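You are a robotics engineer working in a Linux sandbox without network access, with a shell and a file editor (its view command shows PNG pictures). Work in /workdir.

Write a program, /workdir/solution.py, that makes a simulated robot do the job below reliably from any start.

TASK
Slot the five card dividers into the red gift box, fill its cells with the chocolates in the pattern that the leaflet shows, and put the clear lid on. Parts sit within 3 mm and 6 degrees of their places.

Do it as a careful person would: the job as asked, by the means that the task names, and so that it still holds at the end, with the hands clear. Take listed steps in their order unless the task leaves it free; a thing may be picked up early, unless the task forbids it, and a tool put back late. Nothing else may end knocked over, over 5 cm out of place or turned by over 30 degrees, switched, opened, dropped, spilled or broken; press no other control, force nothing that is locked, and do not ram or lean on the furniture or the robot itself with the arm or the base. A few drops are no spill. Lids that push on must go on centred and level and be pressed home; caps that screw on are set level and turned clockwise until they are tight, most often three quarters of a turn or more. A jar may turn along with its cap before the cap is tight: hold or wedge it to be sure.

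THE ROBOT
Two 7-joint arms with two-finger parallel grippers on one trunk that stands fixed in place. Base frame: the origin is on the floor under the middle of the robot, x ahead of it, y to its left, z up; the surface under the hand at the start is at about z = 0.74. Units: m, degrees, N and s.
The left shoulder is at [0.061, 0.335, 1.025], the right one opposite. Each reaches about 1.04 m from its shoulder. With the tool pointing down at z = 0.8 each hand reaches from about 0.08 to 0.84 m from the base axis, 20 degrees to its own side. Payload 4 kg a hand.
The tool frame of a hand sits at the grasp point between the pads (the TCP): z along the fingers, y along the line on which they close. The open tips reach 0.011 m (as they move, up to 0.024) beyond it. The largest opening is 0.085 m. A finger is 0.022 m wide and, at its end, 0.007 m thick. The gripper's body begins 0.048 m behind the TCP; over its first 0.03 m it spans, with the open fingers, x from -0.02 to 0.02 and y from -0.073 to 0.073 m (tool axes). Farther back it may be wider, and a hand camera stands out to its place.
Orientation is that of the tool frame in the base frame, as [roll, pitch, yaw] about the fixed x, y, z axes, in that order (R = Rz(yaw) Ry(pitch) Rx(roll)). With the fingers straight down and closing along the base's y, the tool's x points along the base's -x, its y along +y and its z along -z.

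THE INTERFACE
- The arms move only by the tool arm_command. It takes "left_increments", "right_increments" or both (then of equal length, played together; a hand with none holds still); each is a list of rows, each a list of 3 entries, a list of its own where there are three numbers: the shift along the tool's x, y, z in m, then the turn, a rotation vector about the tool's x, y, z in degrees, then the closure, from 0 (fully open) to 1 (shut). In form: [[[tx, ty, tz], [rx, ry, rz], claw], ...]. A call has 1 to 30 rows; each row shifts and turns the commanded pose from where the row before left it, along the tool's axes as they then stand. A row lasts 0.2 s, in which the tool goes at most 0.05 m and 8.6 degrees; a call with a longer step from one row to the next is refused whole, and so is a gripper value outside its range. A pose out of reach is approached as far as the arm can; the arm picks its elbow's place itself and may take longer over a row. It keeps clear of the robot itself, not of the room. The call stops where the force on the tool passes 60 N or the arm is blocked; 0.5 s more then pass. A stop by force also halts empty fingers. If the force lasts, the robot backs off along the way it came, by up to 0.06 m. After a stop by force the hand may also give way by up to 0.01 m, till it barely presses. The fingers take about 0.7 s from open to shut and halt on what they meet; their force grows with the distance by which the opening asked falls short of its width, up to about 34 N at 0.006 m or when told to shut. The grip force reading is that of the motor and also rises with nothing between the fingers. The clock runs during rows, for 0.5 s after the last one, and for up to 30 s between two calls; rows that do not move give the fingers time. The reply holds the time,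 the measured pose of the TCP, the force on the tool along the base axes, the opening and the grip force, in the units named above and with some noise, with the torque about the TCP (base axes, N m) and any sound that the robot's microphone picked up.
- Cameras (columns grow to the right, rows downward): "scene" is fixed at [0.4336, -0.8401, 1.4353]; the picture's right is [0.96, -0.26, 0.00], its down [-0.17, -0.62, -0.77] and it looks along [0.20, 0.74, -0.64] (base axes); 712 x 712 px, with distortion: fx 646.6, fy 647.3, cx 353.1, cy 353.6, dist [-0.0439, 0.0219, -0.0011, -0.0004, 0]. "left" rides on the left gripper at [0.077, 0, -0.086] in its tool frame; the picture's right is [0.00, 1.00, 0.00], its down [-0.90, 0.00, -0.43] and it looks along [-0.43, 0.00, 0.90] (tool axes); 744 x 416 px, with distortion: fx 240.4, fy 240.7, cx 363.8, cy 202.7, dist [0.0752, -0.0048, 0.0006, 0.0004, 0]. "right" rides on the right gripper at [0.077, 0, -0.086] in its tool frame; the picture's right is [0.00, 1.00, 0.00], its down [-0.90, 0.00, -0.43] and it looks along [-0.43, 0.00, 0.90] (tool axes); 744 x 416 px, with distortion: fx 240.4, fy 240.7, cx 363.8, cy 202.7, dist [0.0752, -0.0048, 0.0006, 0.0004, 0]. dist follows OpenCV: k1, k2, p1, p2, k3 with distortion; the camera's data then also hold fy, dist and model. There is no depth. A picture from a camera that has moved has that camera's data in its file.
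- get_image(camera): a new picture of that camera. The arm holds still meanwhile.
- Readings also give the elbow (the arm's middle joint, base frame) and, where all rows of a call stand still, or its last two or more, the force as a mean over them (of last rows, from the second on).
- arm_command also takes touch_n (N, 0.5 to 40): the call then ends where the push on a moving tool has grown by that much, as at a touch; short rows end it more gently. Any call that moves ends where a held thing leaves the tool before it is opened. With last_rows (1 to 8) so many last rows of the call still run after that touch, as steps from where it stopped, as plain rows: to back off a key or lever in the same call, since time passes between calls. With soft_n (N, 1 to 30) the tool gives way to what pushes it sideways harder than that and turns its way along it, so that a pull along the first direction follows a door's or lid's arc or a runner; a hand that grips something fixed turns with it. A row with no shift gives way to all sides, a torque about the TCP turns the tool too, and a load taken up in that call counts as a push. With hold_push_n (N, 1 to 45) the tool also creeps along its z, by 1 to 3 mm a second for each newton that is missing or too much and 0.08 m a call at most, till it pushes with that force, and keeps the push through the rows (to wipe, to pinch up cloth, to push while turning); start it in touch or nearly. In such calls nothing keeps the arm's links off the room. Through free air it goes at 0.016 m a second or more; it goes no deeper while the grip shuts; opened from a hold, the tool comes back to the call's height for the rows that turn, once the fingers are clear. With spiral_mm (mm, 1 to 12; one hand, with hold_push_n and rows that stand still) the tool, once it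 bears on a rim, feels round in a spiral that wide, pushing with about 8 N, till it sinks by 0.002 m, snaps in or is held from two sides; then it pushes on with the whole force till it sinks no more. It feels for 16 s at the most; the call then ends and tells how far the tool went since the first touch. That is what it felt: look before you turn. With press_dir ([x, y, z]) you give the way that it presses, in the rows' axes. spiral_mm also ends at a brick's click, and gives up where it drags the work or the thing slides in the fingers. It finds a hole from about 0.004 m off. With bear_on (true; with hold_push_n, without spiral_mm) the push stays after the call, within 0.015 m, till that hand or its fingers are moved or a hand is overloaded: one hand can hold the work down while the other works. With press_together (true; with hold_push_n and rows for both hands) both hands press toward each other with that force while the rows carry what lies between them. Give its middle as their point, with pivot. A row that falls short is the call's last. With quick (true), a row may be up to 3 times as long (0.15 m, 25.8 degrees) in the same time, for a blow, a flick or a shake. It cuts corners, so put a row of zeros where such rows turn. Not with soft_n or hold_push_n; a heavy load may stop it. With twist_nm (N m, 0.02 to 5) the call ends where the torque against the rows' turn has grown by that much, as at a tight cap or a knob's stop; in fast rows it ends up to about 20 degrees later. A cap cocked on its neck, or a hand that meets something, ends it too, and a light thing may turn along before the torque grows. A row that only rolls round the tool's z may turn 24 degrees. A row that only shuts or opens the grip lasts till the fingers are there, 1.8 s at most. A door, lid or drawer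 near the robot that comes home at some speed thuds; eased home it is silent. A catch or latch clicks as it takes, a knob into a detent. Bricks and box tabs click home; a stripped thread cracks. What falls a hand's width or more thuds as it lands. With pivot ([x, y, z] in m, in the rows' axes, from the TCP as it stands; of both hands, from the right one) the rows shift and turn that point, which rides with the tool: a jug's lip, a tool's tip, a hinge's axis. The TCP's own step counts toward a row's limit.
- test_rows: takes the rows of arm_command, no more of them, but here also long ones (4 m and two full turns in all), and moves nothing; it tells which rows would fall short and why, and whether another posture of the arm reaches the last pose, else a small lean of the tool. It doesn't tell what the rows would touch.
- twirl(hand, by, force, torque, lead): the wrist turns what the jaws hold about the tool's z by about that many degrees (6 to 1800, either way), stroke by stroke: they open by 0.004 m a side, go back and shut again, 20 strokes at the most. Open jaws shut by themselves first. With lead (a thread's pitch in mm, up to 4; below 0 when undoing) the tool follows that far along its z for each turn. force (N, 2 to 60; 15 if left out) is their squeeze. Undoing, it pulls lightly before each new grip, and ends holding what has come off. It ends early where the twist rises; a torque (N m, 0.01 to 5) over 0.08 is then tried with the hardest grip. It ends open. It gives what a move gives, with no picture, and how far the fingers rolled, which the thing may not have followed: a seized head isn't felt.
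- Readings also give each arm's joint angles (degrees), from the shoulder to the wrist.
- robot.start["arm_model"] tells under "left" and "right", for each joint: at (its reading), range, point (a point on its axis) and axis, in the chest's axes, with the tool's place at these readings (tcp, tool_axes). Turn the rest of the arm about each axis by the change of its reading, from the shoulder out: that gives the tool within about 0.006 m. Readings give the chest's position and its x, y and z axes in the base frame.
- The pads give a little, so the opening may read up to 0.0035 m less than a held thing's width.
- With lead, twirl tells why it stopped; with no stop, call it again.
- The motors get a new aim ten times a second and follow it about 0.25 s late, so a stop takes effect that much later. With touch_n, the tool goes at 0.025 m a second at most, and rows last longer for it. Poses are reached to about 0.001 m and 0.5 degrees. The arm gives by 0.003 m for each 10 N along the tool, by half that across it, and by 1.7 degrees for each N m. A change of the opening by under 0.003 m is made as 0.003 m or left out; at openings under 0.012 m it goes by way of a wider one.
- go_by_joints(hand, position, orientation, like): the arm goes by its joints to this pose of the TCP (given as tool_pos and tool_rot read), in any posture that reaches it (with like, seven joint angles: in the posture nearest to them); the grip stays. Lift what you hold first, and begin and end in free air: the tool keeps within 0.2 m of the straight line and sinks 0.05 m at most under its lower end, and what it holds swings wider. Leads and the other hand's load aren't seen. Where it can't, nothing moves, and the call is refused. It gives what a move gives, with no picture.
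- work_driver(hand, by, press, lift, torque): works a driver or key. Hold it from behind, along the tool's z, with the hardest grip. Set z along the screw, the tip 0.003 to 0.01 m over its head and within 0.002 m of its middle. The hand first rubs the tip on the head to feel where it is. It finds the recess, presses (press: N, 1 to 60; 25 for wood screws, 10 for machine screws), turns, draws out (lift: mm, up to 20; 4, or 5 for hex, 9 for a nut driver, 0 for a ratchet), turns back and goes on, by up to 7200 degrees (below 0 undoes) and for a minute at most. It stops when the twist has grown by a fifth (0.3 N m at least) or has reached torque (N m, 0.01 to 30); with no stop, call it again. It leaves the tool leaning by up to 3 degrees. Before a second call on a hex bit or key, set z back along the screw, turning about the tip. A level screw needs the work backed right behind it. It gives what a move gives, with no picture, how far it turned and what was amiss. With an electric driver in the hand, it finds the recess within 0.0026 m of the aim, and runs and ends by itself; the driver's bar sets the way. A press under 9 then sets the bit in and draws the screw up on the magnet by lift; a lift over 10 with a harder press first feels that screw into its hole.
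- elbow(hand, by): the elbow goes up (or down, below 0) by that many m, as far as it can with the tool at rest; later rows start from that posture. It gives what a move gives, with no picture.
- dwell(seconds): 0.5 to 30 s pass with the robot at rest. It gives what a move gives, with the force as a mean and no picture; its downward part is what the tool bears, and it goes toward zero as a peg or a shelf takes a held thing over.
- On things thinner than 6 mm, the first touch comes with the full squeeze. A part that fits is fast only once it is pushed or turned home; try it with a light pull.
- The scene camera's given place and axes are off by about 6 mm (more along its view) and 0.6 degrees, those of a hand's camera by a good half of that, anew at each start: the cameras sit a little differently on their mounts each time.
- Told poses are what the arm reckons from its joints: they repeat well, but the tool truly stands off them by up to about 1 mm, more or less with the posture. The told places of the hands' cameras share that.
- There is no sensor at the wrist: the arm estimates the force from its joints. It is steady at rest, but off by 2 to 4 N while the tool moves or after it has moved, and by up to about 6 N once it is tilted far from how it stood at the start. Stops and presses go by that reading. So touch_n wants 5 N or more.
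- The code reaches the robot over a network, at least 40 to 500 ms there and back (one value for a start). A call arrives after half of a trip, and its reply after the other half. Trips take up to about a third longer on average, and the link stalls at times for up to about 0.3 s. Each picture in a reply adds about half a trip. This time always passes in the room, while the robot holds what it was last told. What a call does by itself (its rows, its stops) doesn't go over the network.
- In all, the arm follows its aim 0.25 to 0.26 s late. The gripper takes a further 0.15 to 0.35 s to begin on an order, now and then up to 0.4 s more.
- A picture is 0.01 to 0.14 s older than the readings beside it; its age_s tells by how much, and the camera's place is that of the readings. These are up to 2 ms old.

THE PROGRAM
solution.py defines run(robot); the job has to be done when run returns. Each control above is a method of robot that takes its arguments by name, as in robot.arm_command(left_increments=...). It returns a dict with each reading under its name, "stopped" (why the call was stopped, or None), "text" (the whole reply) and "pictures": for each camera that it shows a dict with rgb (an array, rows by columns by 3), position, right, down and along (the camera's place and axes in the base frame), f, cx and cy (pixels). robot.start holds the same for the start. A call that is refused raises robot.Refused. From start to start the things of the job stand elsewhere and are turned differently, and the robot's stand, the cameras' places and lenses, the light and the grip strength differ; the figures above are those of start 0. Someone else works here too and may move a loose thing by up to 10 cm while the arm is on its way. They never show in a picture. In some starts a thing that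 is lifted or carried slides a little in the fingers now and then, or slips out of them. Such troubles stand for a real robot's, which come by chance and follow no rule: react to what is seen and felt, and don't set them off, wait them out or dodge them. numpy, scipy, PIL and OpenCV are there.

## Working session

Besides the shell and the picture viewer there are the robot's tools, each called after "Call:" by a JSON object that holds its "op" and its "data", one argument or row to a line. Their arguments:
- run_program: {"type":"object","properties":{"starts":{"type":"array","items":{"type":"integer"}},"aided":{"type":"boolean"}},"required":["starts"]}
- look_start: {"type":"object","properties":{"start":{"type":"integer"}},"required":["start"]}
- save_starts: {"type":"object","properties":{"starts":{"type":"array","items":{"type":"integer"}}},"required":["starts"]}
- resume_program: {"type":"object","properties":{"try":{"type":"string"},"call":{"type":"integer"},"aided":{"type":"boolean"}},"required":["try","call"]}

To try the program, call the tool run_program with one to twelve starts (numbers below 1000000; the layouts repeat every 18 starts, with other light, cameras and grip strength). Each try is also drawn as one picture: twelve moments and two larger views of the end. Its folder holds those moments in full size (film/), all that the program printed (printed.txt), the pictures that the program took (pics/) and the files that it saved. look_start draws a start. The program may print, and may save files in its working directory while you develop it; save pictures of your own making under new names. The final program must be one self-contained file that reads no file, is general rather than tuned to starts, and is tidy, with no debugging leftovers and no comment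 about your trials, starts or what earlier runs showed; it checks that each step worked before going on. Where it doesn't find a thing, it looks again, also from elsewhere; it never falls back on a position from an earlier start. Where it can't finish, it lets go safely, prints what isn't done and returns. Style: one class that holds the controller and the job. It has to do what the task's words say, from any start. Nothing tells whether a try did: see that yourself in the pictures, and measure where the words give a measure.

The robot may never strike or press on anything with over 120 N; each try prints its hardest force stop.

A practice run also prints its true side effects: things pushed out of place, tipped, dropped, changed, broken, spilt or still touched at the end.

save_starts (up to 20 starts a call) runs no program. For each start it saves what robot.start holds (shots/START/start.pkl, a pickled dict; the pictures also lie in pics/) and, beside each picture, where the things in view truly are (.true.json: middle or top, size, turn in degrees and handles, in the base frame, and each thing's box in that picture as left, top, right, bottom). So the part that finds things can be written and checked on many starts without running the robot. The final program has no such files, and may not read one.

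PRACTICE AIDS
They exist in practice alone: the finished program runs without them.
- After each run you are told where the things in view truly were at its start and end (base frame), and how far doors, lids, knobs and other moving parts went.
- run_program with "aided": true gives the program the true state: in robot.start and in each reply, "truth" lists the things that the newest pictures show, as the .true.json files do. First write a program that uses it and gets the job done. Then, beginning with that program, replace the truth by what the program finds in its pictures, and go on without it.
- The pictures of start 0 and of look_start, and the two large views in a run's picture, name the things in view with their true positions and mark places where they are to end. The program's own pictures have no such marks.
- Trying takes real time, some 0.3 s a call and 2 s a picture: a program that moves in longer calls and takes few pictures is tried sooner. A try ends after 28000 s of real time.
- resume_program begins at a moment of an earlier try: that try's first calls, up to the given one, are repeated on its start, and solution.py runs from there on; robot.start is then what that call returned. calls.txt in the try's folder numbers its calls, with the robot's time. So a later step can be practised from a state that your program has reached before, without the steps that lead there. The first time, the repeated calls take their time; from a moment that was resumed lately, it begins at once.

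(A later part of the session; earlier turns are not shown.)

```bash
cd /workdir; wc -l src/*.py; cat src/h_job.py
```

```text
   72 src/a_head.py
  141 src/b_view.py
  111 src/c_box.py
  230 src/d_choc.py
  128 src/e_bars.py
   65 src/f_leaflet.py
  101 src/g_plan.py
  818 src/h_job.py
 1666 total
# ---------------------------------------------------------------- the job

PATIENCE = 3600    # seconds
HOVER = TABLE + 0.10
PARK = {'left': (0.28, 0.44, 1.02, 200, 0), 'right': (0.28, -0.52, 1.02, -200, 0)}
SURVEY = {'left': [(0.40, 0.15, 1.02, 10, 0), (0.55, 0.08, 1.02, 0, 0), (0.66, 0.28, 1.02, 20, 5)],
          'right': [(0.40, -0.18, 1.02, -10, 0), (0.55, -0.2, 1.02, -15, 0), (0.66, -0.2, 1.0, -15, 10)]}
READING = [(0.70, y, z, -20, 25) for y, z in ((-0.32, 0.95), (-0.45, 0.95), (-0.2, 0.95), (-0.32, 1.0))]
PINCH, WIDE = 0.026, 0.044    # the opening on a chocolate, and on the way down to it
SQUEEZE = 0.022    # the opening asked for: it holds every kind, and dents none
TIPS_UNDER_MIDDLE = {'dark': 0.003, 'pink': 0.004, 'white': 0.005, 'gold': 0.003}
PLAY = 0.003    # between each finger and a chocolate that they straddle
MEETING = {'left': (0.6, -0.08, 0.93), 'right': (0.6, 0.08, 0.93)}    # where this hand passes a divider on


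class GiftBoxJob:
    """Drives one arm at a time through the job, and looks before and after every step."""

    def __init__(self, robot):
        self.robot = robot
        self.reading = robot.start
        self.hand = 'right'
        self.claw = {hand: 0.0 for hand in SIDE}
        self.mount = {}
        self.surveys = {}
        self.tried = []    # places that have been dealt with since the surveys were made
        self.box = self.leaflet = None
        self.rest = None    # where the last divider or the lid was taken from
        self.lost_at = None    # where a thing last left the fingers
        self.seated = []
        self.pushes = [0] * len(CELLS)
        self.to_do = ['the dividers', 'the chocolates', 'the lid']

    # ------------------------------------------------------------ moving

    def command(self, rows, **options):
        """Plays the rows on the working hand; tells why they were stopped, if they were."""
        for first in range(0, len(rows), 30):
            self.reading = self.robot.arm_command(**{self.hand + '_increments': rows[first:first + 30]}, **options)
            if 'held thing' in (self.reading['stopped'] or ''):
                self.lost_at = self.read('tool_pos')
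            if self.reading['stopped']:
                break
        return self.reading['stopped']

    def read(self, name):
        return np.array(self.reading[f'{self.hand}_{name}'])

    def axes(self):
        return Rotation.from_euler('xyz', self.read('tool_rot'), degrees=True).as_matrix()

    def pose(self):
        place, axes = self.read('tool_pos'), self.axes()
        roll = self.read('joint angles')[[4, 6]].sum()
        wound = yaw_of(place - SHOULDER[self.hand]) + SIDE[self.hand] * (180 - roll)
        yaw = wound + wrap(yaw_of(axes[:, 1]) - 90 - wound)
        return np.array([*place, yaw, np.degrees(np.arctan2(-axes[2, 0], -axes[2, 2]))])

    def move(self, goal, step=0.045):
        """Goes straight to the goal, also when a slip of the held thing ends a call on the way."""
        for _ in range(3):
            stop = self.command(way_rows(self.hand, self.pose(), self.axes(), goal, self.claw[self.hand], step))
            if not stop:
                return
            if 'held thing' not in stop:
                raise RuntimeError('the arm met something on its way')

    def shift(self, by, step=0.045, **options):
        """Moves by this much in the base frame, without turning."""
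        count = int(np.linalg.norm(by) / step) + 1
        row = [(np.array(by) @ self.axes() / count).tolist(), [0, 0, 0], self.claw[self.hand]]
        return self.command([row] * count, **options)

    def rise(self):
        for _ in range(3):
            if self.pose()[2] > HOVER - 0.012 or not self.shift(UP * (HOVER - self.pose()[2]), step=0.02):
                return

    def by_joints(self, place, orientation, like):
        """Goes to a pose in the posture nearest to these joint angles; false if the arm cannot."""
        with suppress(self.robot.Refused):
            self.reading = self.robot.go_by_joints(hand=self.hand, position=list(place), like=np.float64(like).tolist(),
                                                   orientation=np.float64(orientation).tolist())
            return not self.reading['stopped']
        return False

    def untwist(self):
        """Brings a flipped wrist or a wound-up shoulder, high above the table, back to its usual posture."""
        self.by_joints([0.45, 0.25 * SIDE[self.hand], 1.0], [180, 0, 0], [0, 35, 0, 90, 0, 55, 0])

    def travel(self, goal):
        """Goes to the goal by way of a height at which nothing is in the way."""
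        joints = self.read('joint angles')
        twisted = abs(joints[0]) > 100 or joints[1] < -25 or joints[5] < 0
        if twisted and abs(goal[4]) < 25 and self.pose()[2] > HOVER - 0.015:
            self.move(np.array([0.45, 0.05 * SIDE[self.hand], 1.0, self.pose()[3], 0]))
            self.untwist()
        if np.linalg.norm((goal - self.pose())[:2]) > 0.012 or np.abs(goal - self.pose())[3:].max() > 12:
            self.rise()
            if abs(goal - self.pose())[3] > 25:    # a hand that leans far is brought up before it turns
                for end in (self.pose(), goal):
                    if USUAL_TILT < abs(end[4]) < 70:
                        self.move(raised(np.append(end[:4], 25 * np.sign(end[4])), HOVER))
            self.move(raised(goal, HOVER))
            if goal[2] >= HOVER:
                return
        self.move(goal)

    def reach_over(self, pose, height):
        """Goes to this height over a pose, as exactly as may be; false if the arm does not get there."""
        goal = raised(pose, pose[2] + height)
        for _ in range(4):
            miss = abs(goal - self.pose())
            if miss[:2].max() < 0.00055 and miss[2] < 0.003 and miss[3:].max() < 0.35:
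                return True
            self.travel(goal)
        miss = abs(goal - self.pose())
        return miss[:3].max() < 0.004 and miss[3:].max() < 3

    def lower(self, z, force=6, step=0.004):
        """Goes down to z; true if a touch stops the hand first. An early touch has to be felt twice."""
        for _ in range(2):
            stop = self.shift(UP * (z - self.pose()[2]), step=step, touch_n=force)
            if self.pose()[2] < z + 0.005:
                break
        return bool(stop)

    def jaws(self, opening):
        claw = float(np.clip(1 - opening / FULL_OPENING, 0, 1))
        if claw != self.claw[self.hand]:
            self.claw[self.hand] = claw
            self.command([[[0, 0, 0], [0, 0, 0], claw]])

    def holds(self, width):
        squeezing = self.read('opening') > FULL_OPENING * (1 - self.claw[self.hand]) + 0.001
        return squeezing and max(width - 0.006, width / 2) < self.read('opening') < min(width + 0.008, 1.9 * width)

    def park(self):
        self.travel(np.array(PARK[self.hand], float))

    def use(self, hand):
        """Makes this the working hand, with the other out of its way and its camera calibrated."""
        if hand != self.hand:
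            self.park()
            self.hand = hand
        if hand not in self.mount:
            self.calibrate()

    # ------------------------------------------------------------ looking

    def look(self, pose=None):
        if self.reading['t'] > self.robot.start['t'] + PATIENCE:
            raise RuntimeError('too many attempts came to nothing')
        if pose is not None:
            self.travel(np.array(pose, float))
        picture = self.robot.get_image(camera=self.hand)['pictures'][self.hand]
        return make_view(picture, self.read('tool_pos'), self.axes(), self.read('opening'),
                         self.mount.get(self.hand, np.zeros(6)))

    def survey(self, offset=0.0):
        """Takes new pictures of the working hand's side of the table."""
        self.surveys[self.hand] = [self.look(np.add(pose, [offset, offset, 0, 0, 0])) for pose in SURVEY[self.hand]]
        self.tried = [place for place in self.tried if place[1] * SIDE[self.hand] < -0.1]
        return self.surveys[self.hand]

    def overview(self):
        return [view for views in self.surveys.values() for view in views]

    def search(self, spot, side, hint):
        """Yields the hint, then what spot(views) finds; surveys anew, from elsewhere, when that runs out."""
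        if hint is not None:
            yield hint
        for hand, offset in ((None, 0), (side, 0.02), (OTHER[side], 0.02), (side, -0.05)):
            if hand:
                self.use(hand)
                self.jaws(FULL_OPENING)
                self.survey(offset)
            for place in spot(self.overview()):
                known = any(np.linalg.norm(place[:2] - old[:2]) < 0.016 for old in self.tried)
                if not (known or self.leaflet and behind_sheet(self.leaflet, place[:3])):
                    self.tried.append(place[:3])
                    yield place

    def calibrate(self):
        """Finds the box, and from three views of it how the working hand's camera sits on its mount."""
        for offset in (0.0, 0.03, -0.05, 0.0):
            box = rough_box(self.survey(offset))
            box = self.box if box is None else box
            if box is None:
                continue
            bearing = yaw_of(box[:3] - SHOULDER[self.hand])
            yaws = bearing + SIDE[self.hand] * np.array([30, 105, 180])
            views = [self.look([*(box[:3] + 0.03 * heading(yaw) + 0.11 * UP), yaw, 0]) for yaw in yaws]
            box, mount = fit_mount(views, box)
            if box is not None:
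                self.mount[self.hand] = mount
                self.keep_box(box)
                for view in self.surveys[self.hand]:
                    set_mount(view, mount)
                return
        raise RuntimeError('the box was not found')

    def keep_box(self, box):
        if self.box is not None:
            box[3] = self.box[3] + wrap(box[3] - self.box[3], 180)
        self.box = box

    def see_box(self, view):
        """Brings the box's pose up to date; false if it took more than this picture to find it."""
        box = fit_box(view, self.box)
        if box is not None:
            self.keep_box(box)
            return True
        for offset in (None, 0.0, 0.04):
            box = rough_box([view] if offset is None else self.survey(offset))
            if box is not None:
                view = self.look(np.array([*box[:2], HOVER, *self.view_of(box[:3])[3:]]))
                box = fit_box(view, box, (20, 12, 6, 3, 2))
            if box is not None:
                self.keep_box(box)
                return False
        raise RuntimeError('the box was lost from sight')

    def approach(self, pose):
        """Stops just above a pose over the box; gives it trued to the box as seen from there, or None."""
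        before = self.box
        self.travel(raised(pose, pose[2] + 0.025))
        if not self.see_box(self.look()):
            return None
        error = in_box(self.box, (pose[:3] - before[:3]) @ turned(before[3])) - pose[:3]
        pose = pose + [*error[:2], 0, 0, 0]
        return pose if np.linalg.norm(error) < 0.008 and self.reach_over(pose, 0.025) else None

    def stance(self, point, hand=None):
        """The most upright way to put the fingertips at a point, turning the hand as little as may be."""
        hand = hand or self.hand
        now = self.pose()[3] if hand == self.hand else PARK[hand][3]
        for tilt in sorted(range(-35, 26, 5), key=abs):
            poses = [reachable(hand, hand_pose(point, now + turn, tilt, PINCH)) for turn in range(0, 360, 15)]
            if poses := [pose for pose in poses if pose is not None]:
                return min(poses, key=lambda pose: abs(pose[3] - now))
        return None

    def view_of(self, point):
        """A pose that has the camera about straight over a point."""
        pose = self.stance(point)
        yaw, tilt = self.pose()[3:] if pose is None else pose[3:]
        camera = tool_axes(yaw, tilt) @ [0.077, 0, -0.086]
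        return np.array([*(point - camera * np.clip(1 + tilt / 30, 0, 1))[:2], HOVER, yaw, tilt])

    def read_pattern(self):
        self.use('right')
        self.jaws(FULL_OPENING)
        readings = [read_leaflet(view) for view in self.surveys['right']]
        for pose in READING:
            self.leaflet = read_leaflet(self.look(pose))
            if self.leaflet and any(other and other.pattern == self.leaflet.pattern for other in readings):
                return
            readings.append(self.leaflet)
        raise RuntimeError('the leaflet could not be read')

    # ------------------------------------------------------------ dividers and lid

    def slot_pose(self, bar, slot):
        x, y, yaw = slot
        return np.append(in_box(self.box, [x, y, bar.seat]), self.box[3] + yaw)

    def bar_grip(self, bar, pose, slot, hands=tuple(SIDE)):
        """The hand and pose that can take a bar from where it stands to its slot with the least lean."""
        goal, grips = self.slot_pose(bar, slot), []
        for hand, tilt, turn in product(hands, range(-36, 31, 3), range(0, 360, 15 if bar is RIBBON else 180)):
            down = UP * (bar.bite - corner_drop(tilt) * (1 if bar is RIBBON else 0.6))
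            pick = reachable(hand, hand_pose(pose[:3] - down, pose[3] + turn, tilt, bar.jaws[1]))
            if pick is None:
                continue
            for flip in (0, 180):
                put = reachable(hand, hand_pose(goal[:3] - down, goal[3] + turn + flip, tilt, bar.jaws[1]))
                if put is not None:
                    cost = abs(tilt) + 8 * (hand != self.hand) + abs(wrap(turn, 90)) / 10 + abs(put[3] - pick[3]) / 100
                    grips.append((cost, hand, pick))
        return min(grips, key=lambda grip: grip[0])[1:] if grips else (None, None)

    def take_bar(self, bar, slot, hint):
        """Finds a bar and grips it; gives the hand's pose in the bar's frame, or None."""
        def spot(views):
            return [pose for pose in rough_bars(views, bar) if bar is RIBBON or beyond(self.box, BOX_OUTSIDE, pose) > 0]

        for pose in self.search(spot, 'left', hint):
            for reach in (0.012, 0.005, 0.005, 0.005):
                hand, grip = self.bar_grip(bar, pose, slot)
                if hand is None:
                    break
                self.use(hand)
                self.jaws(FULL_OPENING)
                view = self.look(backed(grip, bar.stand_off))
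                seen = trace_bar(view, bar, pose, reach)
                note('lying', bar.name, seen and seen.pose * [1e3, 1e3, 1e3, 1], seen and seen.whole, seen and seen.excess * 1e3)
                if not seen or seen.whole and abs(seen.excess) > 0.027:
                    break
                if seen.whole and abs(seen.excess) > 0.007:    # it is higher or lower than was thought
< truncated lines 311-561 >
...se None

    def hand_for(self, *points):
        """The hand that gets to all these points with the least lean."""
        def cost(hand):
            poses = [self.stance(point, hand) for point in points]
            leans = [60 if pose is None else abs(pose[4]) for pose in poses]
            return max(leans) + 40 * (poses[0] is None) + 8 * (hand != self.hand)
        return min(SIDE, key=cost)

    def examine(self, kind, point):
        """The chocolate at about this point, from three close pictures; None if there is none."""
        pose = self.stance(point)
        if pose is None:
            return None
        self.jaws(FULL_OPENING)
        views = [self.look(self.view_of(point))]
        pose = backed(pose, HOVER - pose[2])
        views += [self.look(pose + [*(side * heading(pose[3] + 90)), 0, 0]) for side in (0.045, -0.045)]
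        chocolate = fit_chocolate(views, kind, point)
        chocolate.views = views
        note('examine', kind, point, chocolate.middle * 1e3, chocolate.axis, chocolate.score)
        height = chocolate.middle[2] - TABLE
        loose = height > 0.024 or beyond(self.box, BOX_OUTSIDE, chocolate.middle) > 0.005
        return chocolate if loose and height < 0.044 and is_chocolate(views[0], chocolate) else None

    def find_chocolate(self, kind, cell, hint):
        def spot(views):
            lid, found = self.lid(), rough_chocolates(views)
            looks = [kind, 'dark'] if kind == 'white' else [kind]    # an upturned truffle shows its brown cup
            places = [one.middle for look in looks for one in found if one.kind == look and -0.52 < one.middle[1] < 0.46
                      and np.linalg.norm((in_box(self.box, CELLS) - one.middle)[:, :2], axis=1).min() > 0.009
                      and not (look == 'pink' and lid is not None and beyond(lid, LID_SIZE, one.middle) < 0)]
            return sorted(places, key=lambda place: beyond(self.box, BOX_OUTSIDE, place) < 0.003)

        for point in self.search(spot, 'right', hint):
            self.use(self.hand_for(point, cell))
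            if chocolate := self.examine(kind, point):
                return chocolate
        raise LookupError(f'no more {kind} chocolates were found')

    def over_cell(self, cell, tilt, held):
        """The pose from which a chocolate, held at this point of the tool, drops into the cell."""
        now, poses = self.pose()[3], []
        for turn in range(0, 360, 15):
            axes = tool_axes(self.box[3] + turn, tilt)
            z = TABLE + BOX_RIM + 0.0012 - tip_reach(PINCH) * axes[2, 2] + corner_drop(tilt)
            pose = reachable(self.hand, np.array([*(cell - axes @ held)[:2], z, self.box[3] + turn, tilt]))
            if pose is not None:
                poses.append((abs(wrap(turn - 45, 90)) + abs(pose[3] - now) / 12, pose))
        return min(poses, key=lambda found: found[0])[1] if poses else None

    def chocolate_grip(self, chocolate, cell):
        """The pose to take a chocolate in, and the tilt to set it down in if it cannot go straight to its cell."""
        middle, axis, now = chocolate.middle, chocolate.axis, self.pose()[3]
        under = TIPS_UNDER_MIDDLE[chocolate.kind]
        room = room_plan(chocolate.views, middle[2] - under, self.lid())
        leans, grips = np.degrees(np.arccos(np.clip(axis[2], -1, 1))), []
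        for tilt in range(-35, 26, 5) if leans < 20 else range(-60, 31, 5):
            direct = leans < 20 and abs(tilt) <= 20 and self.over_cell(cell, tilt, UP * 0.02) is not None
            for yaw in yaw_of(axis) + np.arange(0, 360, 10):
                axes = tool_axes(yaw, tilt)
                pose = reachable(self.hand, hand_pose(middle + under * axes[:, 2], yaw, tilt, PINCH))
                if pose is None:
                    continue
                put = np.clip(tilt + np.degrees(np.arctan2(axis @ heading(yaw), axis[2])), -62, 30)
                lean = np.degrees(np.arccos(np.clip((tool_axes(yaw, put) @ axes.T @ axis)[2], -1, 1)))
                if lean > max(35, leans - 60):    # it would not come to stand, nor roll over
                    put, lean = tilt, max(leans, 90)
                cost = abs(tilt) / 10 if direct else 2.5 + (abs(tilt) + abs(put)) / 100 + lean / 20
                cost += 10 * ramp(abs(axis @ axes[:, 1]), 0.3, 0.6)
                cost += 800 * crowding(room, self.leaflet, pose, hand_shape(WIDE), 0.005) + abs(pose[3] - now) / 300
                grips.append((cost, pose, None if direct else put))
        note('grip', *min(grips, key=lambda grip: grip[0]) if grips else '')
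        return min(grips, key=lambda grip: grip[0])[1:] if grips else (None, None)

    def take_chocolate(self, chocolate, grip, opening=WIDE):
        """Lifts a chocolate; gives the place of its middle in the tool's frame, or None."""
        self.jaws(opening)
        if self.reach_over(grip, 0.03) and self.lower(grip[2]):
            note('touch', (self.pose()[2] - grip[2]) * 1e3)
            self.shift(UP * 0.002)
        if self.pose()[2] < grip[2] + 0.011:
            self.jaws(SQUEEZE)
        held = (chocolate.middle - self.pose()[:3]) @ self.axes() * [1, 0, 1]
        note('gripped', self.read('opening') * 1e3, held * 1e3)
        if not self.holds(PINCH):
            self.jaws(opening)
        self.rise()
        return held if self.holds(PINCH) else None

    def set_down(self, held, tilt, cell):
        """Puts the held chocolate on a free spot from which it is easy to get to its cell."""
        room = room_plan(self.overview(), TABLE + 0.005, self.lid())
        spots = np.dstack([PLAN, np.full(room.shape, TABLE + MIDDLE)])[::12, ::12].reshape(-1, 3)
        spots = spots[(room_at(room, spots) > 0.045) & (beyond(self.box, BOX_FLANGE, spots) > 0.05)]
        bringer, now, shape = self.hand_for(cell), self.pose(), hand_shape(WIDE)
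        spots = spots[abs(np.linalg.norm((spots - SHOULDER[bringer])[:, :2], axis=1) - 0.5) < 0.17]
        spots = sorted(spots, key=lambda spot: np.linalg.norm(spot - now[:3]) + np.linalg.norm(spot - cell))
        for lean, spot in product((tilt, tilt / 2), spots):
            poses = [reachable(self.hand, np.array([*(spot - tool_axes(yaw, lean) @ held), yaw, lean]))
                     for yaw in range(0, 360, 20)]
            poses = [pose for pose in poses if pose is not None and crowding(room, self.leaflet, pose, shape, 0.02) == 0]
            if not poses:
                continue
            pose = min(poses, key=lambda pose: abs(pose[3] - now[3]))
            view = self.look(backed(pose, 0.09))
            if not self.holds(PINCH):
                return None
            rgb, clear = colours_at(view, spot + lattice(0.024, 0.003, LEVEL)[:, None])
            note('stage', pose, np.sum(clear * (likeness(rgb, 'wood') < 0.5)), clear.mean())
            if np.sum(clear * (likeness(rgb, 'wood') < 0.5)) < 25 and self.reach_over(pose, 0.025):
                if self.lower(pose[2] - 0.006):
                    note('touch', (self.pose()[2] - pose[2]) * 1e3)
                    self.shift(UP * 0.001)
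                self.jaws(WIDE)
                self.rise()
                return spot
        raise RuntimeError('there is no free spot to set a chocolate down on')

    def drop_in(self, index, held):
        """Lets the held chocolate go just over its cell, unless something is in the way there."""
        for _ in range(4):
            pose = self.over_cell(in_box(self.box, CELLS[index]), round(self.pose()[4] / 5) * 5, held)
            if pose is None or not self.holds(PINCH):
                return
            pose = self.approach(pose)
            if pose is not None and self.holds(PINCH):
                if self.lower(pose[2]):
                    note('touch', (self.pose()[2] - pose[2]) * 1e3)
                    self.shift(UP * 0.0015)
                if self.pose()[2] < pose[2] + 0.004:
                    note('release', index, (self.pose() - pose) * [1e3, 1e3, 1e3, 1, 1], pose[4])
                    self.jaws(self.read('opening') + 0.0025)
                    self.jaws(PINCH + 0.007)
                self.rise()
                return

    def bring(self, index, hint):
        """Brings a chocolate to an empty cell; gives where it is if it got only part of the way."""
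        cell = in_box(self.box, CELLS[index])
        for _ in range(8):
            chocolate = self.find_chocolate(self.leaflet.pattern[index], cell, hint)
            grip, put = self.chocolate_grip(chocolate, cell)
            held = None if grip is None else self.take_chocolate(chocolate, grip)
            hint = chocolate.middle if grip is not None and hint is None else None
            if held is not None and put is not None:
                hint = self.set_down(held, put, cell)
            elif held is not None:
                self.drop_in(index, held)
                return self.set_down(held, grip[4], cell) if self.holds(PINCH) else None
        return hint

    def crown_pose(self, point, across, opening):
        """The pose with the fingertips just clear of the box about a point, closing along the given yaw."""
        self.use(self.hand_for(point))
        corners = point + np.array(list(product((-1, 1), (-1, 1), [0]))) * [opening / 2 + 0.009, 0.012, 0] @ turned(across).T
        floor = BOX_RIM if beyond(self.box, BOX_INSIDE, corners).max() > 0 else LONG.seat
        poses = [reachable(self.hand, hand_pose(np.append(point[:2], TABLE + floor + 0.0013 + corner_drop(tilt)),
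                                                across + turn, tilt, opening))
                 for tilt in range(-30, 26, 3) for turn in (90, -90)]
        now = self.pose()[3]
        return min((pose for pose in poses if pose is not None),
                   key=lambda pose: abs(pose[4]) + abs(pose[3] - now) / 100, default=None)

    def centre(self, chocolate, cell, extra):
        """Straddles the top of a chocolate and pushes it to the middle of its cell, without a squeeze."""
        way = (cell - chocolate.middle) * [1, 1, 0]
        opening = 2 * (girth(chocolate.kind, BOX_RIM - BOX_FLOOR) + PLAY)
        pose = self.crown_pose(chocolate.middle, yaw_of(way), opening)
        self.jaws(opening)
        if pose is not None and (pose := self.approach(pose)) is not None and not self.lower(pose[2]):
            if abs(self.pose()[2] - pose[2]) > 0.0006:
                self.lower(pose[2])
            gap = self.read('opening')
            tips = self.pose()[:3] + tip_reach(gap) * self.axes()[:, 2]
            slack = gap / 2 - girth(chocolate.kind, tips[2] - TABLE - BOX_FLOOR)
            end = pose[:3] + way + (slack + extra) * unit(way)
            note('centre', (self.pose() - pose) * [1e3, 1e3, 1e3, 1, 1], pose[4], (tips[2] - TABLE) * 1e3, slack * 1e3, extra * 1e3)
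            for _ in range(2):
                if (end - self.pose()[:3]) @ unit(way) > 0.0006:
                    self.shift((end - self.pose()[:3]) * [1, 1, 0], step=0.002)
            note('pushed', (self.pose()[:3] - end) * 1e3, self.read('ft_force'))
        self.rise()

    def take_out(self, chocolate, cell, turn):
        """Lifts a chocolate out of a cell, with the fingertips clear of the dividers; gives where it was set down."""
        grip = self.crown_pose(chocolate.middle, self.box[3] + turn, 0.033)
        held = None if grip is None else self.take_chocolate(chocolate, grip + [0, 0, 0.0005, 0, 0], 0.033)
        return None if held is None else self.set_down(held, grip[4], cell)

    def look_into(self, index):
        """The middle of a cell's floor, and the chocolate that is seen in it."""
        self.jaws(FULL_OPENING)
        for _ in range(4):
            cell = in_box(self.box, CELLS[index])
            view = self.look(self.view_of(cell))
            if self.see_box(view) and np.linalg.norm(in_box(self.box, CELLS[index]) - cell) < 0.015:
                cell = in_box(self.box, CELLS[index])
                return cell, cell_content(view, cell)
        raise RuntimeError('the cells could not be seen')

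    def fill_cell(self, index):
        """Works on a cell till its chocolate stands in the middle of it; true if it did so already."""
        kind, hint, pushed, extra = self.leaflet.pattern[index], None, np.zeros(3), 0.0
        for steps in range(12):
            cell, content = self.look_into(index)
            note('cell', index, kind, content and (content.kind, content.upright), content and (content.middle - cell)[:2] @ turned(self.box[3])[:2, :2] * 1e3)
            off = None if content is None else (content.middle - cell) * [1, 1, 0]
            if content is None or content.kind is None and steps % 3 == 2:    # twice there was nothing to take out
                hint = self.bring(index, hint)
            elif content.kind != kind or not content.upright:
                spot = self.take_out(content, cell, 90 * steps)
                hint = None if content.upright else spot
            elif np.linalg.norm(off) > 0.002 + 0.0001 * self.pushes[index] + 0.0004 * (steps == 0):
                extra, pushed = np.clip(extra - 0.6 * off @ pushed, -0.0025, 0.0025), -unit(off)
                self.pushes[index] += 1
                self.centre(content, cell, extra)
            else:
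                return steps == 0
        return False

    def fill_box(self):
        """Goes through the cells until a whole round finds nothing left to do."""
        order = sorted(range(len(CELLS)), key=lambda index: list(BODY).index(self.leaflet.pattern[index]))
        for _ in range(4):
            done, trouble = 0, 'the chocolates would not stay in their places'
            for index in order:
                try:
                    done += self.fill_cell(index)
                except LookupError as missing:    # it may turn up in a wrong cell
                    note('NOTFOUND', str(missing))
                    trouble = str(missing)
            if done == len(CELLS):
                return
        raise RuntimeError(trouble)

    # ------------------------------------------------------------ the whole

    def work(self):
        self.use('left')
        for bar, slot in SLOTS:
            self.fit_bar(bar, slot)
        self.to_do.remove('the dividers')
        self.read_pattern()
        self.fill_box()
        self.to_do.remove('the chocolates')
        self.fit_bar(RIBBON, (0, 0, 90))
        self.to_do.remove('the lid')
        self.park()

    def let_go(self):
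        """Lowers whatever the working hand holds till it rests, opens, and goes clear."""
        if self.holds(float(self.read('opening'))):
            self.lower(TABLE + 0.026)
            self.jaws(self.read('opening') + 0.01)
        self.rise()
        self.park()


def run(robot):
    job = GiftBoxJob(robot)
    try:
        job.work()
    except (RuntimeError, robot.Refused) as trouble:
        print(f"Not done: {', '.join(job.to_do) or 'moving the hand clear'}, because {trouble}.")
        with suppress(RuntimeError, robot.Refused):
            job.let_go()
```

```bash
cd /workdir; sed -n 305,565p src/h_job.py
```

```text
                    return hold
        return None

    def grip_bar(self, bar, pose, slot, opening):
        """Closes on the bar at this pose; gives the hand's pose in the bar's frame, or None."""
        grip = self.bar_grip(bar, pose, slot, [self.hand])[1]
        if grip is None:
            return None
        self.jaws(opening)
        if self.reach_over(grip, 0.025) and self.lower(grip[2]):
            note('touch', (self.pose()[2] - grip[2]) * 1e3)
            self.shift(UP * 0.002)
        if self.pose()[2] < grip[2] + 0.005:
            self.jaws(0)
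            note('bite', bar.name, self.read('opening') * 1e3, grip)
            if self.holds(bar.jaws[1]):
                return np.append((self.pose()[:3] - pose[:3]) @ turned(pose[3]), self.pose()[3:] - [pose[3], 0])
            self.jaws(opening)
        self.shift(UP * 0.06)
        return None

    def without_seated(self, views):
        """The pictures, with the dividers that are in their slots left out."""
        for view, (bar, slot) in product(views, self.seated):
            corners = product((-bar.length / 2, bar.length / 2), (-0.003, 0.003), (-bar.depth, 0.001))
            hide(view, in_box(self.slot_pose(bar, slot), list(corners)))
        return views

    def take_stray(self, bar, slot, offset):
        """Picks up a divider that has fallen; gives the hand's pose in its frame, or None."""
        self.jaws(FULL_OPENING)
        for pose in rough_strays(self.without_seated(self.survey(offset)), bar, self.lost_at):
            hand, over = self.bar_grip(bar, pose, slot)
            if hand is None:
                continue
            self.use(hand)
            self.jaws(FULL_OPENING)
            views = [self.look(backed(over, 0.085) + [*(side * heading(over[3] + 90)), 0, 0])
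                     for side in (0.06, 0, -0.06)]
            card = fit_stray(self.without_seated(views), bar, pose)
            if card:
                self.lost_at = card.middle
                return (self.take_by_faces if abs(card.top[2]) > 0.6 else self.take_by_edges)(bar, slot, card)
        return None

    def take_by_faces(self, bar, slot, card):
        """Grips a divider that stands askew; the fingers right it, but its slope stays."""
        upper, slope = card.top * np.sign(card.top[2]), np.degrees(np.arcsin(card.along[2]))
        for along in np.array([0, 0.36, -0.36]) * bar.length:
            place = card.middle + along * card.along + upper * [0.25, 0.25, 0.5] * bar.depth
            opening = bar.jaws[0] + np.linalg.norm(upper[:2]) * bar.depth
            hold = self.grip_bar(bar, np.append(place, yaw_of(card.along)), slot, opening)
            if hold is None:
                continue
            if card.top[2] < 0:    # it is upside down, and is tipped over to be taken by its edges
                self.jaws(bar.jaws[0])
                self.shift(0.016 * self.axes()[:, 1], step=0.004, touch_n=6)
                return None
            hold[:3] = Rotation.from_euler('y', slope, degrees=True).apply(hold[:3])
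            hold += [along, 0, -bar.depth * (1 - upper[2]), 0, -slope * heading(hold[3])[0]]
            return hold
        return None

    def pinch(self, bar, grip, width):
        """Closes on the edges of a flat divider; true if the ground kept the fingertips from going round them."""
        self.jaws(bar.depth + 0.008)
        touched = self.reach_over(grip, 0.03) and self.lower(grip[2], step=0.002)
        shallow = touched or self.pose()[2] > grip[2] + 0.0015
        note('edge height', (self.pose()[2] - grip[2]) * 1e3, grip, shallow)
        if self.pose()[2] < grip[2] + 0.008 + corner_drop(grip[4]):
            if shallow:    # the fingertips have to bear on the ground, or they climb on the card
                self.shift(-0.003 * UP)
            self.jaws(width + 0.002)
            self.jaws(width - 0.0018)
            note('edges', self.read('opening') * 1e3, self.read('grasp_force'))
        if not self.holds(width):
            self.jaws(bar.depth + 0.008)
        return shallow

    def take_by_edges(self, bar, slot, card):
        """Grips a divider that lies flat by its edges, near an end, and passes it to the other hand."""
        arm, width, grips = bar.length / 2 - 0.014, bar.depth * np.linalg.norm(card.top[:2]), []
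        for hand, way in product(SIDE, (card.along, -card.along)):
            tips = card.middle - way * arm - UP * (0.005 + abs(card.top[2]) * bar.depth / 2)
            poses = [reachable(hand, hand_pose(tips, yaw_of(way), tilt, width))
                     for tilt in sorted(range(-30, 31, 3), key=abs)]
            if self.bar_grip(bar, np.array([*MEETING[hand], 50 * SIDE[hand]]), slot, [OTHER[hand]])[0]:
                grips += [(hand, pose) for pose in poses if pose is not None][:1]
        for hand, grip in sorted(grips, key=lambda grip: abs(grip[1][4]) + 8 * (grip[0] != self.hand)):
            self.use(hand)
            shallow = self.pinch(bar, grip, width)
            if not self.holds(width):
                continue
            on_rack = hand_pose(np.array([-arm - 0.012, 0, -0.009]), 0, grip[4], width)
            rest = self.carry_pose(self.rest, on_rack) if shallow and self.rest is not None else None
            if rest is not None:    # its end stands out over the rack, where the fingertips can go round it
                self.lost_at, side = self.rest, np.sign(card.top @ heading(grip[3] + 90))
                self.put_back(bar, on_rack)
                card = SimpleNamespace(middle=self.rest[:3] - 0.012 * heading(rest[3]) - 0.009 * UP,
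                                       along=heading(rest[3]), top=side * heading(rest[3] + 90))
                self.pinch(bar, rest - [0, 0, 0.005, 0, 0], bar.depth)
            return self.hand_over(bar, slot, card) if self.holds(width) else None
        return None

    def hand_over(self, bar, slot, card):
        """Holds the divider that is gripped by its edges out upright, and takes it with the other hand."""
        giver, pick, hold = self.hand, self.pose(), None
        middle, along, top = np.array([card.middle - pick[:3], card.along, card.top]) @ self.axes()
        bearing, roll = yaw_of(MEETING[giver] - SHOULDER[giver]), 90 * np.sign(top[1])
        self.travel(reachable(giver, np.array([0.45, 0.05 * SIDE[giver], 1.0, bearing - roll, 0])))
        posture = [-bearing * SIDE[giver], 59, 0, 119, 0, -88, -roll * SIDE[giver]]
        if self.by_joints(MEETING[giver], [roll, 0, bearing + roll], posture) and self.holds(bar.depth):
            place = self.read('tool_pos') + self.axes() @ middle + UP * bar.depth / 2
            pose, self.hand = np.append(place, yaw_of(self.axes() @ along)), OTHER[giver]
            note('meeting', pose, self.reading[giver + '_joint angles'], self.reading[giver + '_elbow'])
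            hold = self.grip_bar(bar, pose, slot, 0.03)
            self.hand = giver
            if hold is not None:
                self.jaws(0.035)
                self.shift(-0.04 * heading(bearing))
            self.hand = OTHER[giver]
            self.shift(0.25 * heading(90 * SIDE[self.hand]))
            self.hand = giver
        self.untwist()
        if hold is not None:
            self.use(OTHER[giver])
        elif self.holds(bar.depth) and self.reach_over(pick, 0.025):
            self.lower(pick[2])
            self.jaws(bar.depth + 0.008)
        return hold

    def carry_pose(self, goal, hold):
        """The hand's pose that has the held bar at the goal, either way round; None if out of reach."""
        poses = [reachable(self.hand, np.array([*in_box(end, hold[:3]), end[3] + hold[3], hold[4]]), 0.012)
                 for end in (goal, goal + [0, 0, 0, 180])]
        now = self.pose()[3]
        return min((pose for pose in poses if pose is not None), key=lambda pose: abs(pose[3] - now), default=None)

    def line_up(self, bar, slot, hold, nudge):
        """Brings the held bar just over its slot; gives the hand's height when it is home, or None."""
        for looks in range(7):
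            goal = self.slot_pose(bar, slot)
            home = self.carry_pose(np.append(in_box(goal, nudge), goal[3]), hold)
            if home is None:
                return None
            miss = abs(raised(home, home[2] + 0.03) - self.pose())
            if not (self.reach_over(home, 0.03) and self.holds(bar.jaws[1])):
                return None
            if looks and miss[:3].max() < 0.0025 and miss[3] < 1.5:
                return home[2]
            view, hand = self.look(), self.pose()
            frame = np.append(hand[:3] - turned(hand[3] - hold[3]) @ hold[:3], hand[3] - hold[3])
            seen = trace_bar(view, bar, frame, 0.006)
            note('held', bar.name, seen and (seen.pose - frame) * [1e3, 1e3, 1e3, 1], seen and seen.whole, seen and seen.excess * 1e3)
            if seen:
                hold[:3], hold[3] = (hand[:3] - seen.pose[:3]) @ turned(seen.pose[3]), hand[3] - seen.pose[3]
            self.see_box(view)
        return None

    def slot_in(self, bar, slot, hold):
        """Lowers the held bar into its slot and lets it go there; false if it will not go in."""
        for aside in (0, 0.0012, -0.0012):
            home = self.line_up(bar, slot, hold, (0, aside, 0))
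            if home is None:
                return False
            for slide in (0, 0.002, -0.004):    # an end that has come down on the rim is eased off it
                if slide:
                    self.shift(UP * 0.006)
                    self.shift(slide * heading(self.slot_pose(bar, slot)[3]), step=0.002)
                self.lower(home + bar.stop)
                note('seat', bar.name, (self.pose()[2] - home) * 1e3, self.read('ft_force'))
                if self.pose()[2] < home + max(0.0065, bar.stop + 0.0015):
                    if bar is RIBBON:
                        self.lower(home - 0.01, 15, step=0.001)
                    self.jaws(bar.jaws[0])
                    return True
            self.rise()
        return False

    def press_home(self, bar, slot):
        """Pushes a divider down to its seat with shut fingers; false if it stays high."""
        yaw, tilt = self.pose()[3:]
        pose = hand_pose(self.slot_pose(bar, slot)[:3] + UP * (0.0015 + corner_drop(tilt)), yaw, tilt, 0)
        self.shift(UP * 0.022)
        self.jaws(0)
        if self.reach_over(pose, 0.022):
            self.lower(pose[2])
        note('pressed', bar.name, (self.pose()[2] - pose[2]) * 1e3, self.read('ft_force'))
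        return self.pose()[2] < pose[2] + 0.002

    def put_back(self, bar, hold):
        rest = None if self.rest is None else self.carry_pose(self.rest, hold)
        if rest is None or not self.reach_over(rest, 0.03):
            raise RuntimeError(f'the {bar.name} could be neither fitted nor put back')
        self.lower(rest[2] - 0.003)
        self.jaws(max(bar.jaws[0], self.read('opening') + 0.008))
        self.rise()

    def bar_in_place(self, bar, slot):
        """Looks at a slot from above; gives whether its bar sits well, and where a bar is seen there."""
        self.rise()
        self.jaws(FULL_OPENING)
        view = self.look()
        if bar is not RIBBON and not self.see_box(view):    # a lid that is on hides the box's outline
            view = self.look(raised(self.stance(self.slot_pose(bar, slot)[:3]), HOVER))
        goal = self.slot_pose(bar, slot)
        seen = trace_bar(view, bar, goal, 0.008)
        note('after', bar.name, seen and np.append((seen.pose - goal)[:3] @ turned(goal[3]) * 1e3, (seen.pose - goal)[3]), seen and seen.whole, seen and seen.excess * 1e3)
        if seen is None:
            return False, None
        miss = abs(seen.pose - goal) / (2 if bar is RIBBON else 1)    # the box may slide with the pressed lid
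        return miss[:2].max() < 0.0035 and miss[3] < 3 and seen.excess < 0.007, seen.pose

    def fit_bar(self, bar, slot):
        """Takes a bar and puts it into its slot, until it is seen to sit there."""
        hint = self.lost_at = None
        for attempt in range(12):
            self.rise()
            if self.lost_at is None or bar is RIBBON or attempt == 6:
                hold = self.take_bar(bar, slot, hint)
            else:
                hold = self.take_stray(bar, slot, 0.02 * (attempt % 3 - 1))
            hint = None
            if hold is None:
                self.lost_at = self.box if self.lost_at is None else self.lost_at
                continue
            self.lost_at = self.slot_pose(bar, slot)
            placed = self.slot_in(bar, slot, hold)
            if not placed and self.holds(bar.jaws[1]):
                self.put_back(bar, hold)
                hint = self.lost_at = self.rest
                continue
            down = placed and (bar is RIBBON or self.press_home(bar, slot))
            sits, hint = self.bar_in_place(bar, slot)
            if sits and down:
                self.seated.append((bar, slot))
                return
            if hint is not None:
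                self.lost_at = hint
        raise RuntimeError(f'the {bar.name} could not be fitted')

    # ------------------------------------------------------------ chocolates

    def lid(self):
        poses = [pose for pose in rough_bars(self.overview(), RIBBON)
                 if beyond(self.box, BOX_FLANGE, pose) > 0.03 and not behind_sheet(self.leaflet, pose[:3])]
        return poses[0] if poses else None

    def hand_for(self, *points):
        """The hand that gets to all these points with the least lean."""
        def cost(hand):
            poses = [self.stance(point, hand) for point in points]
            leans = [60 if pose is None else abs(pose[4]) for pose in poses]
            return max(leans) + 40 * (poses[0] is None) + 8 * (hand != self.hand)
        return min(SIDE, key=cost)

    def examine(self, kind, point):
        """The chocolate at about this point, from three close pictures; None if there is none."""
        pose = self.stance(point)
        if pose is None:
            return None
```

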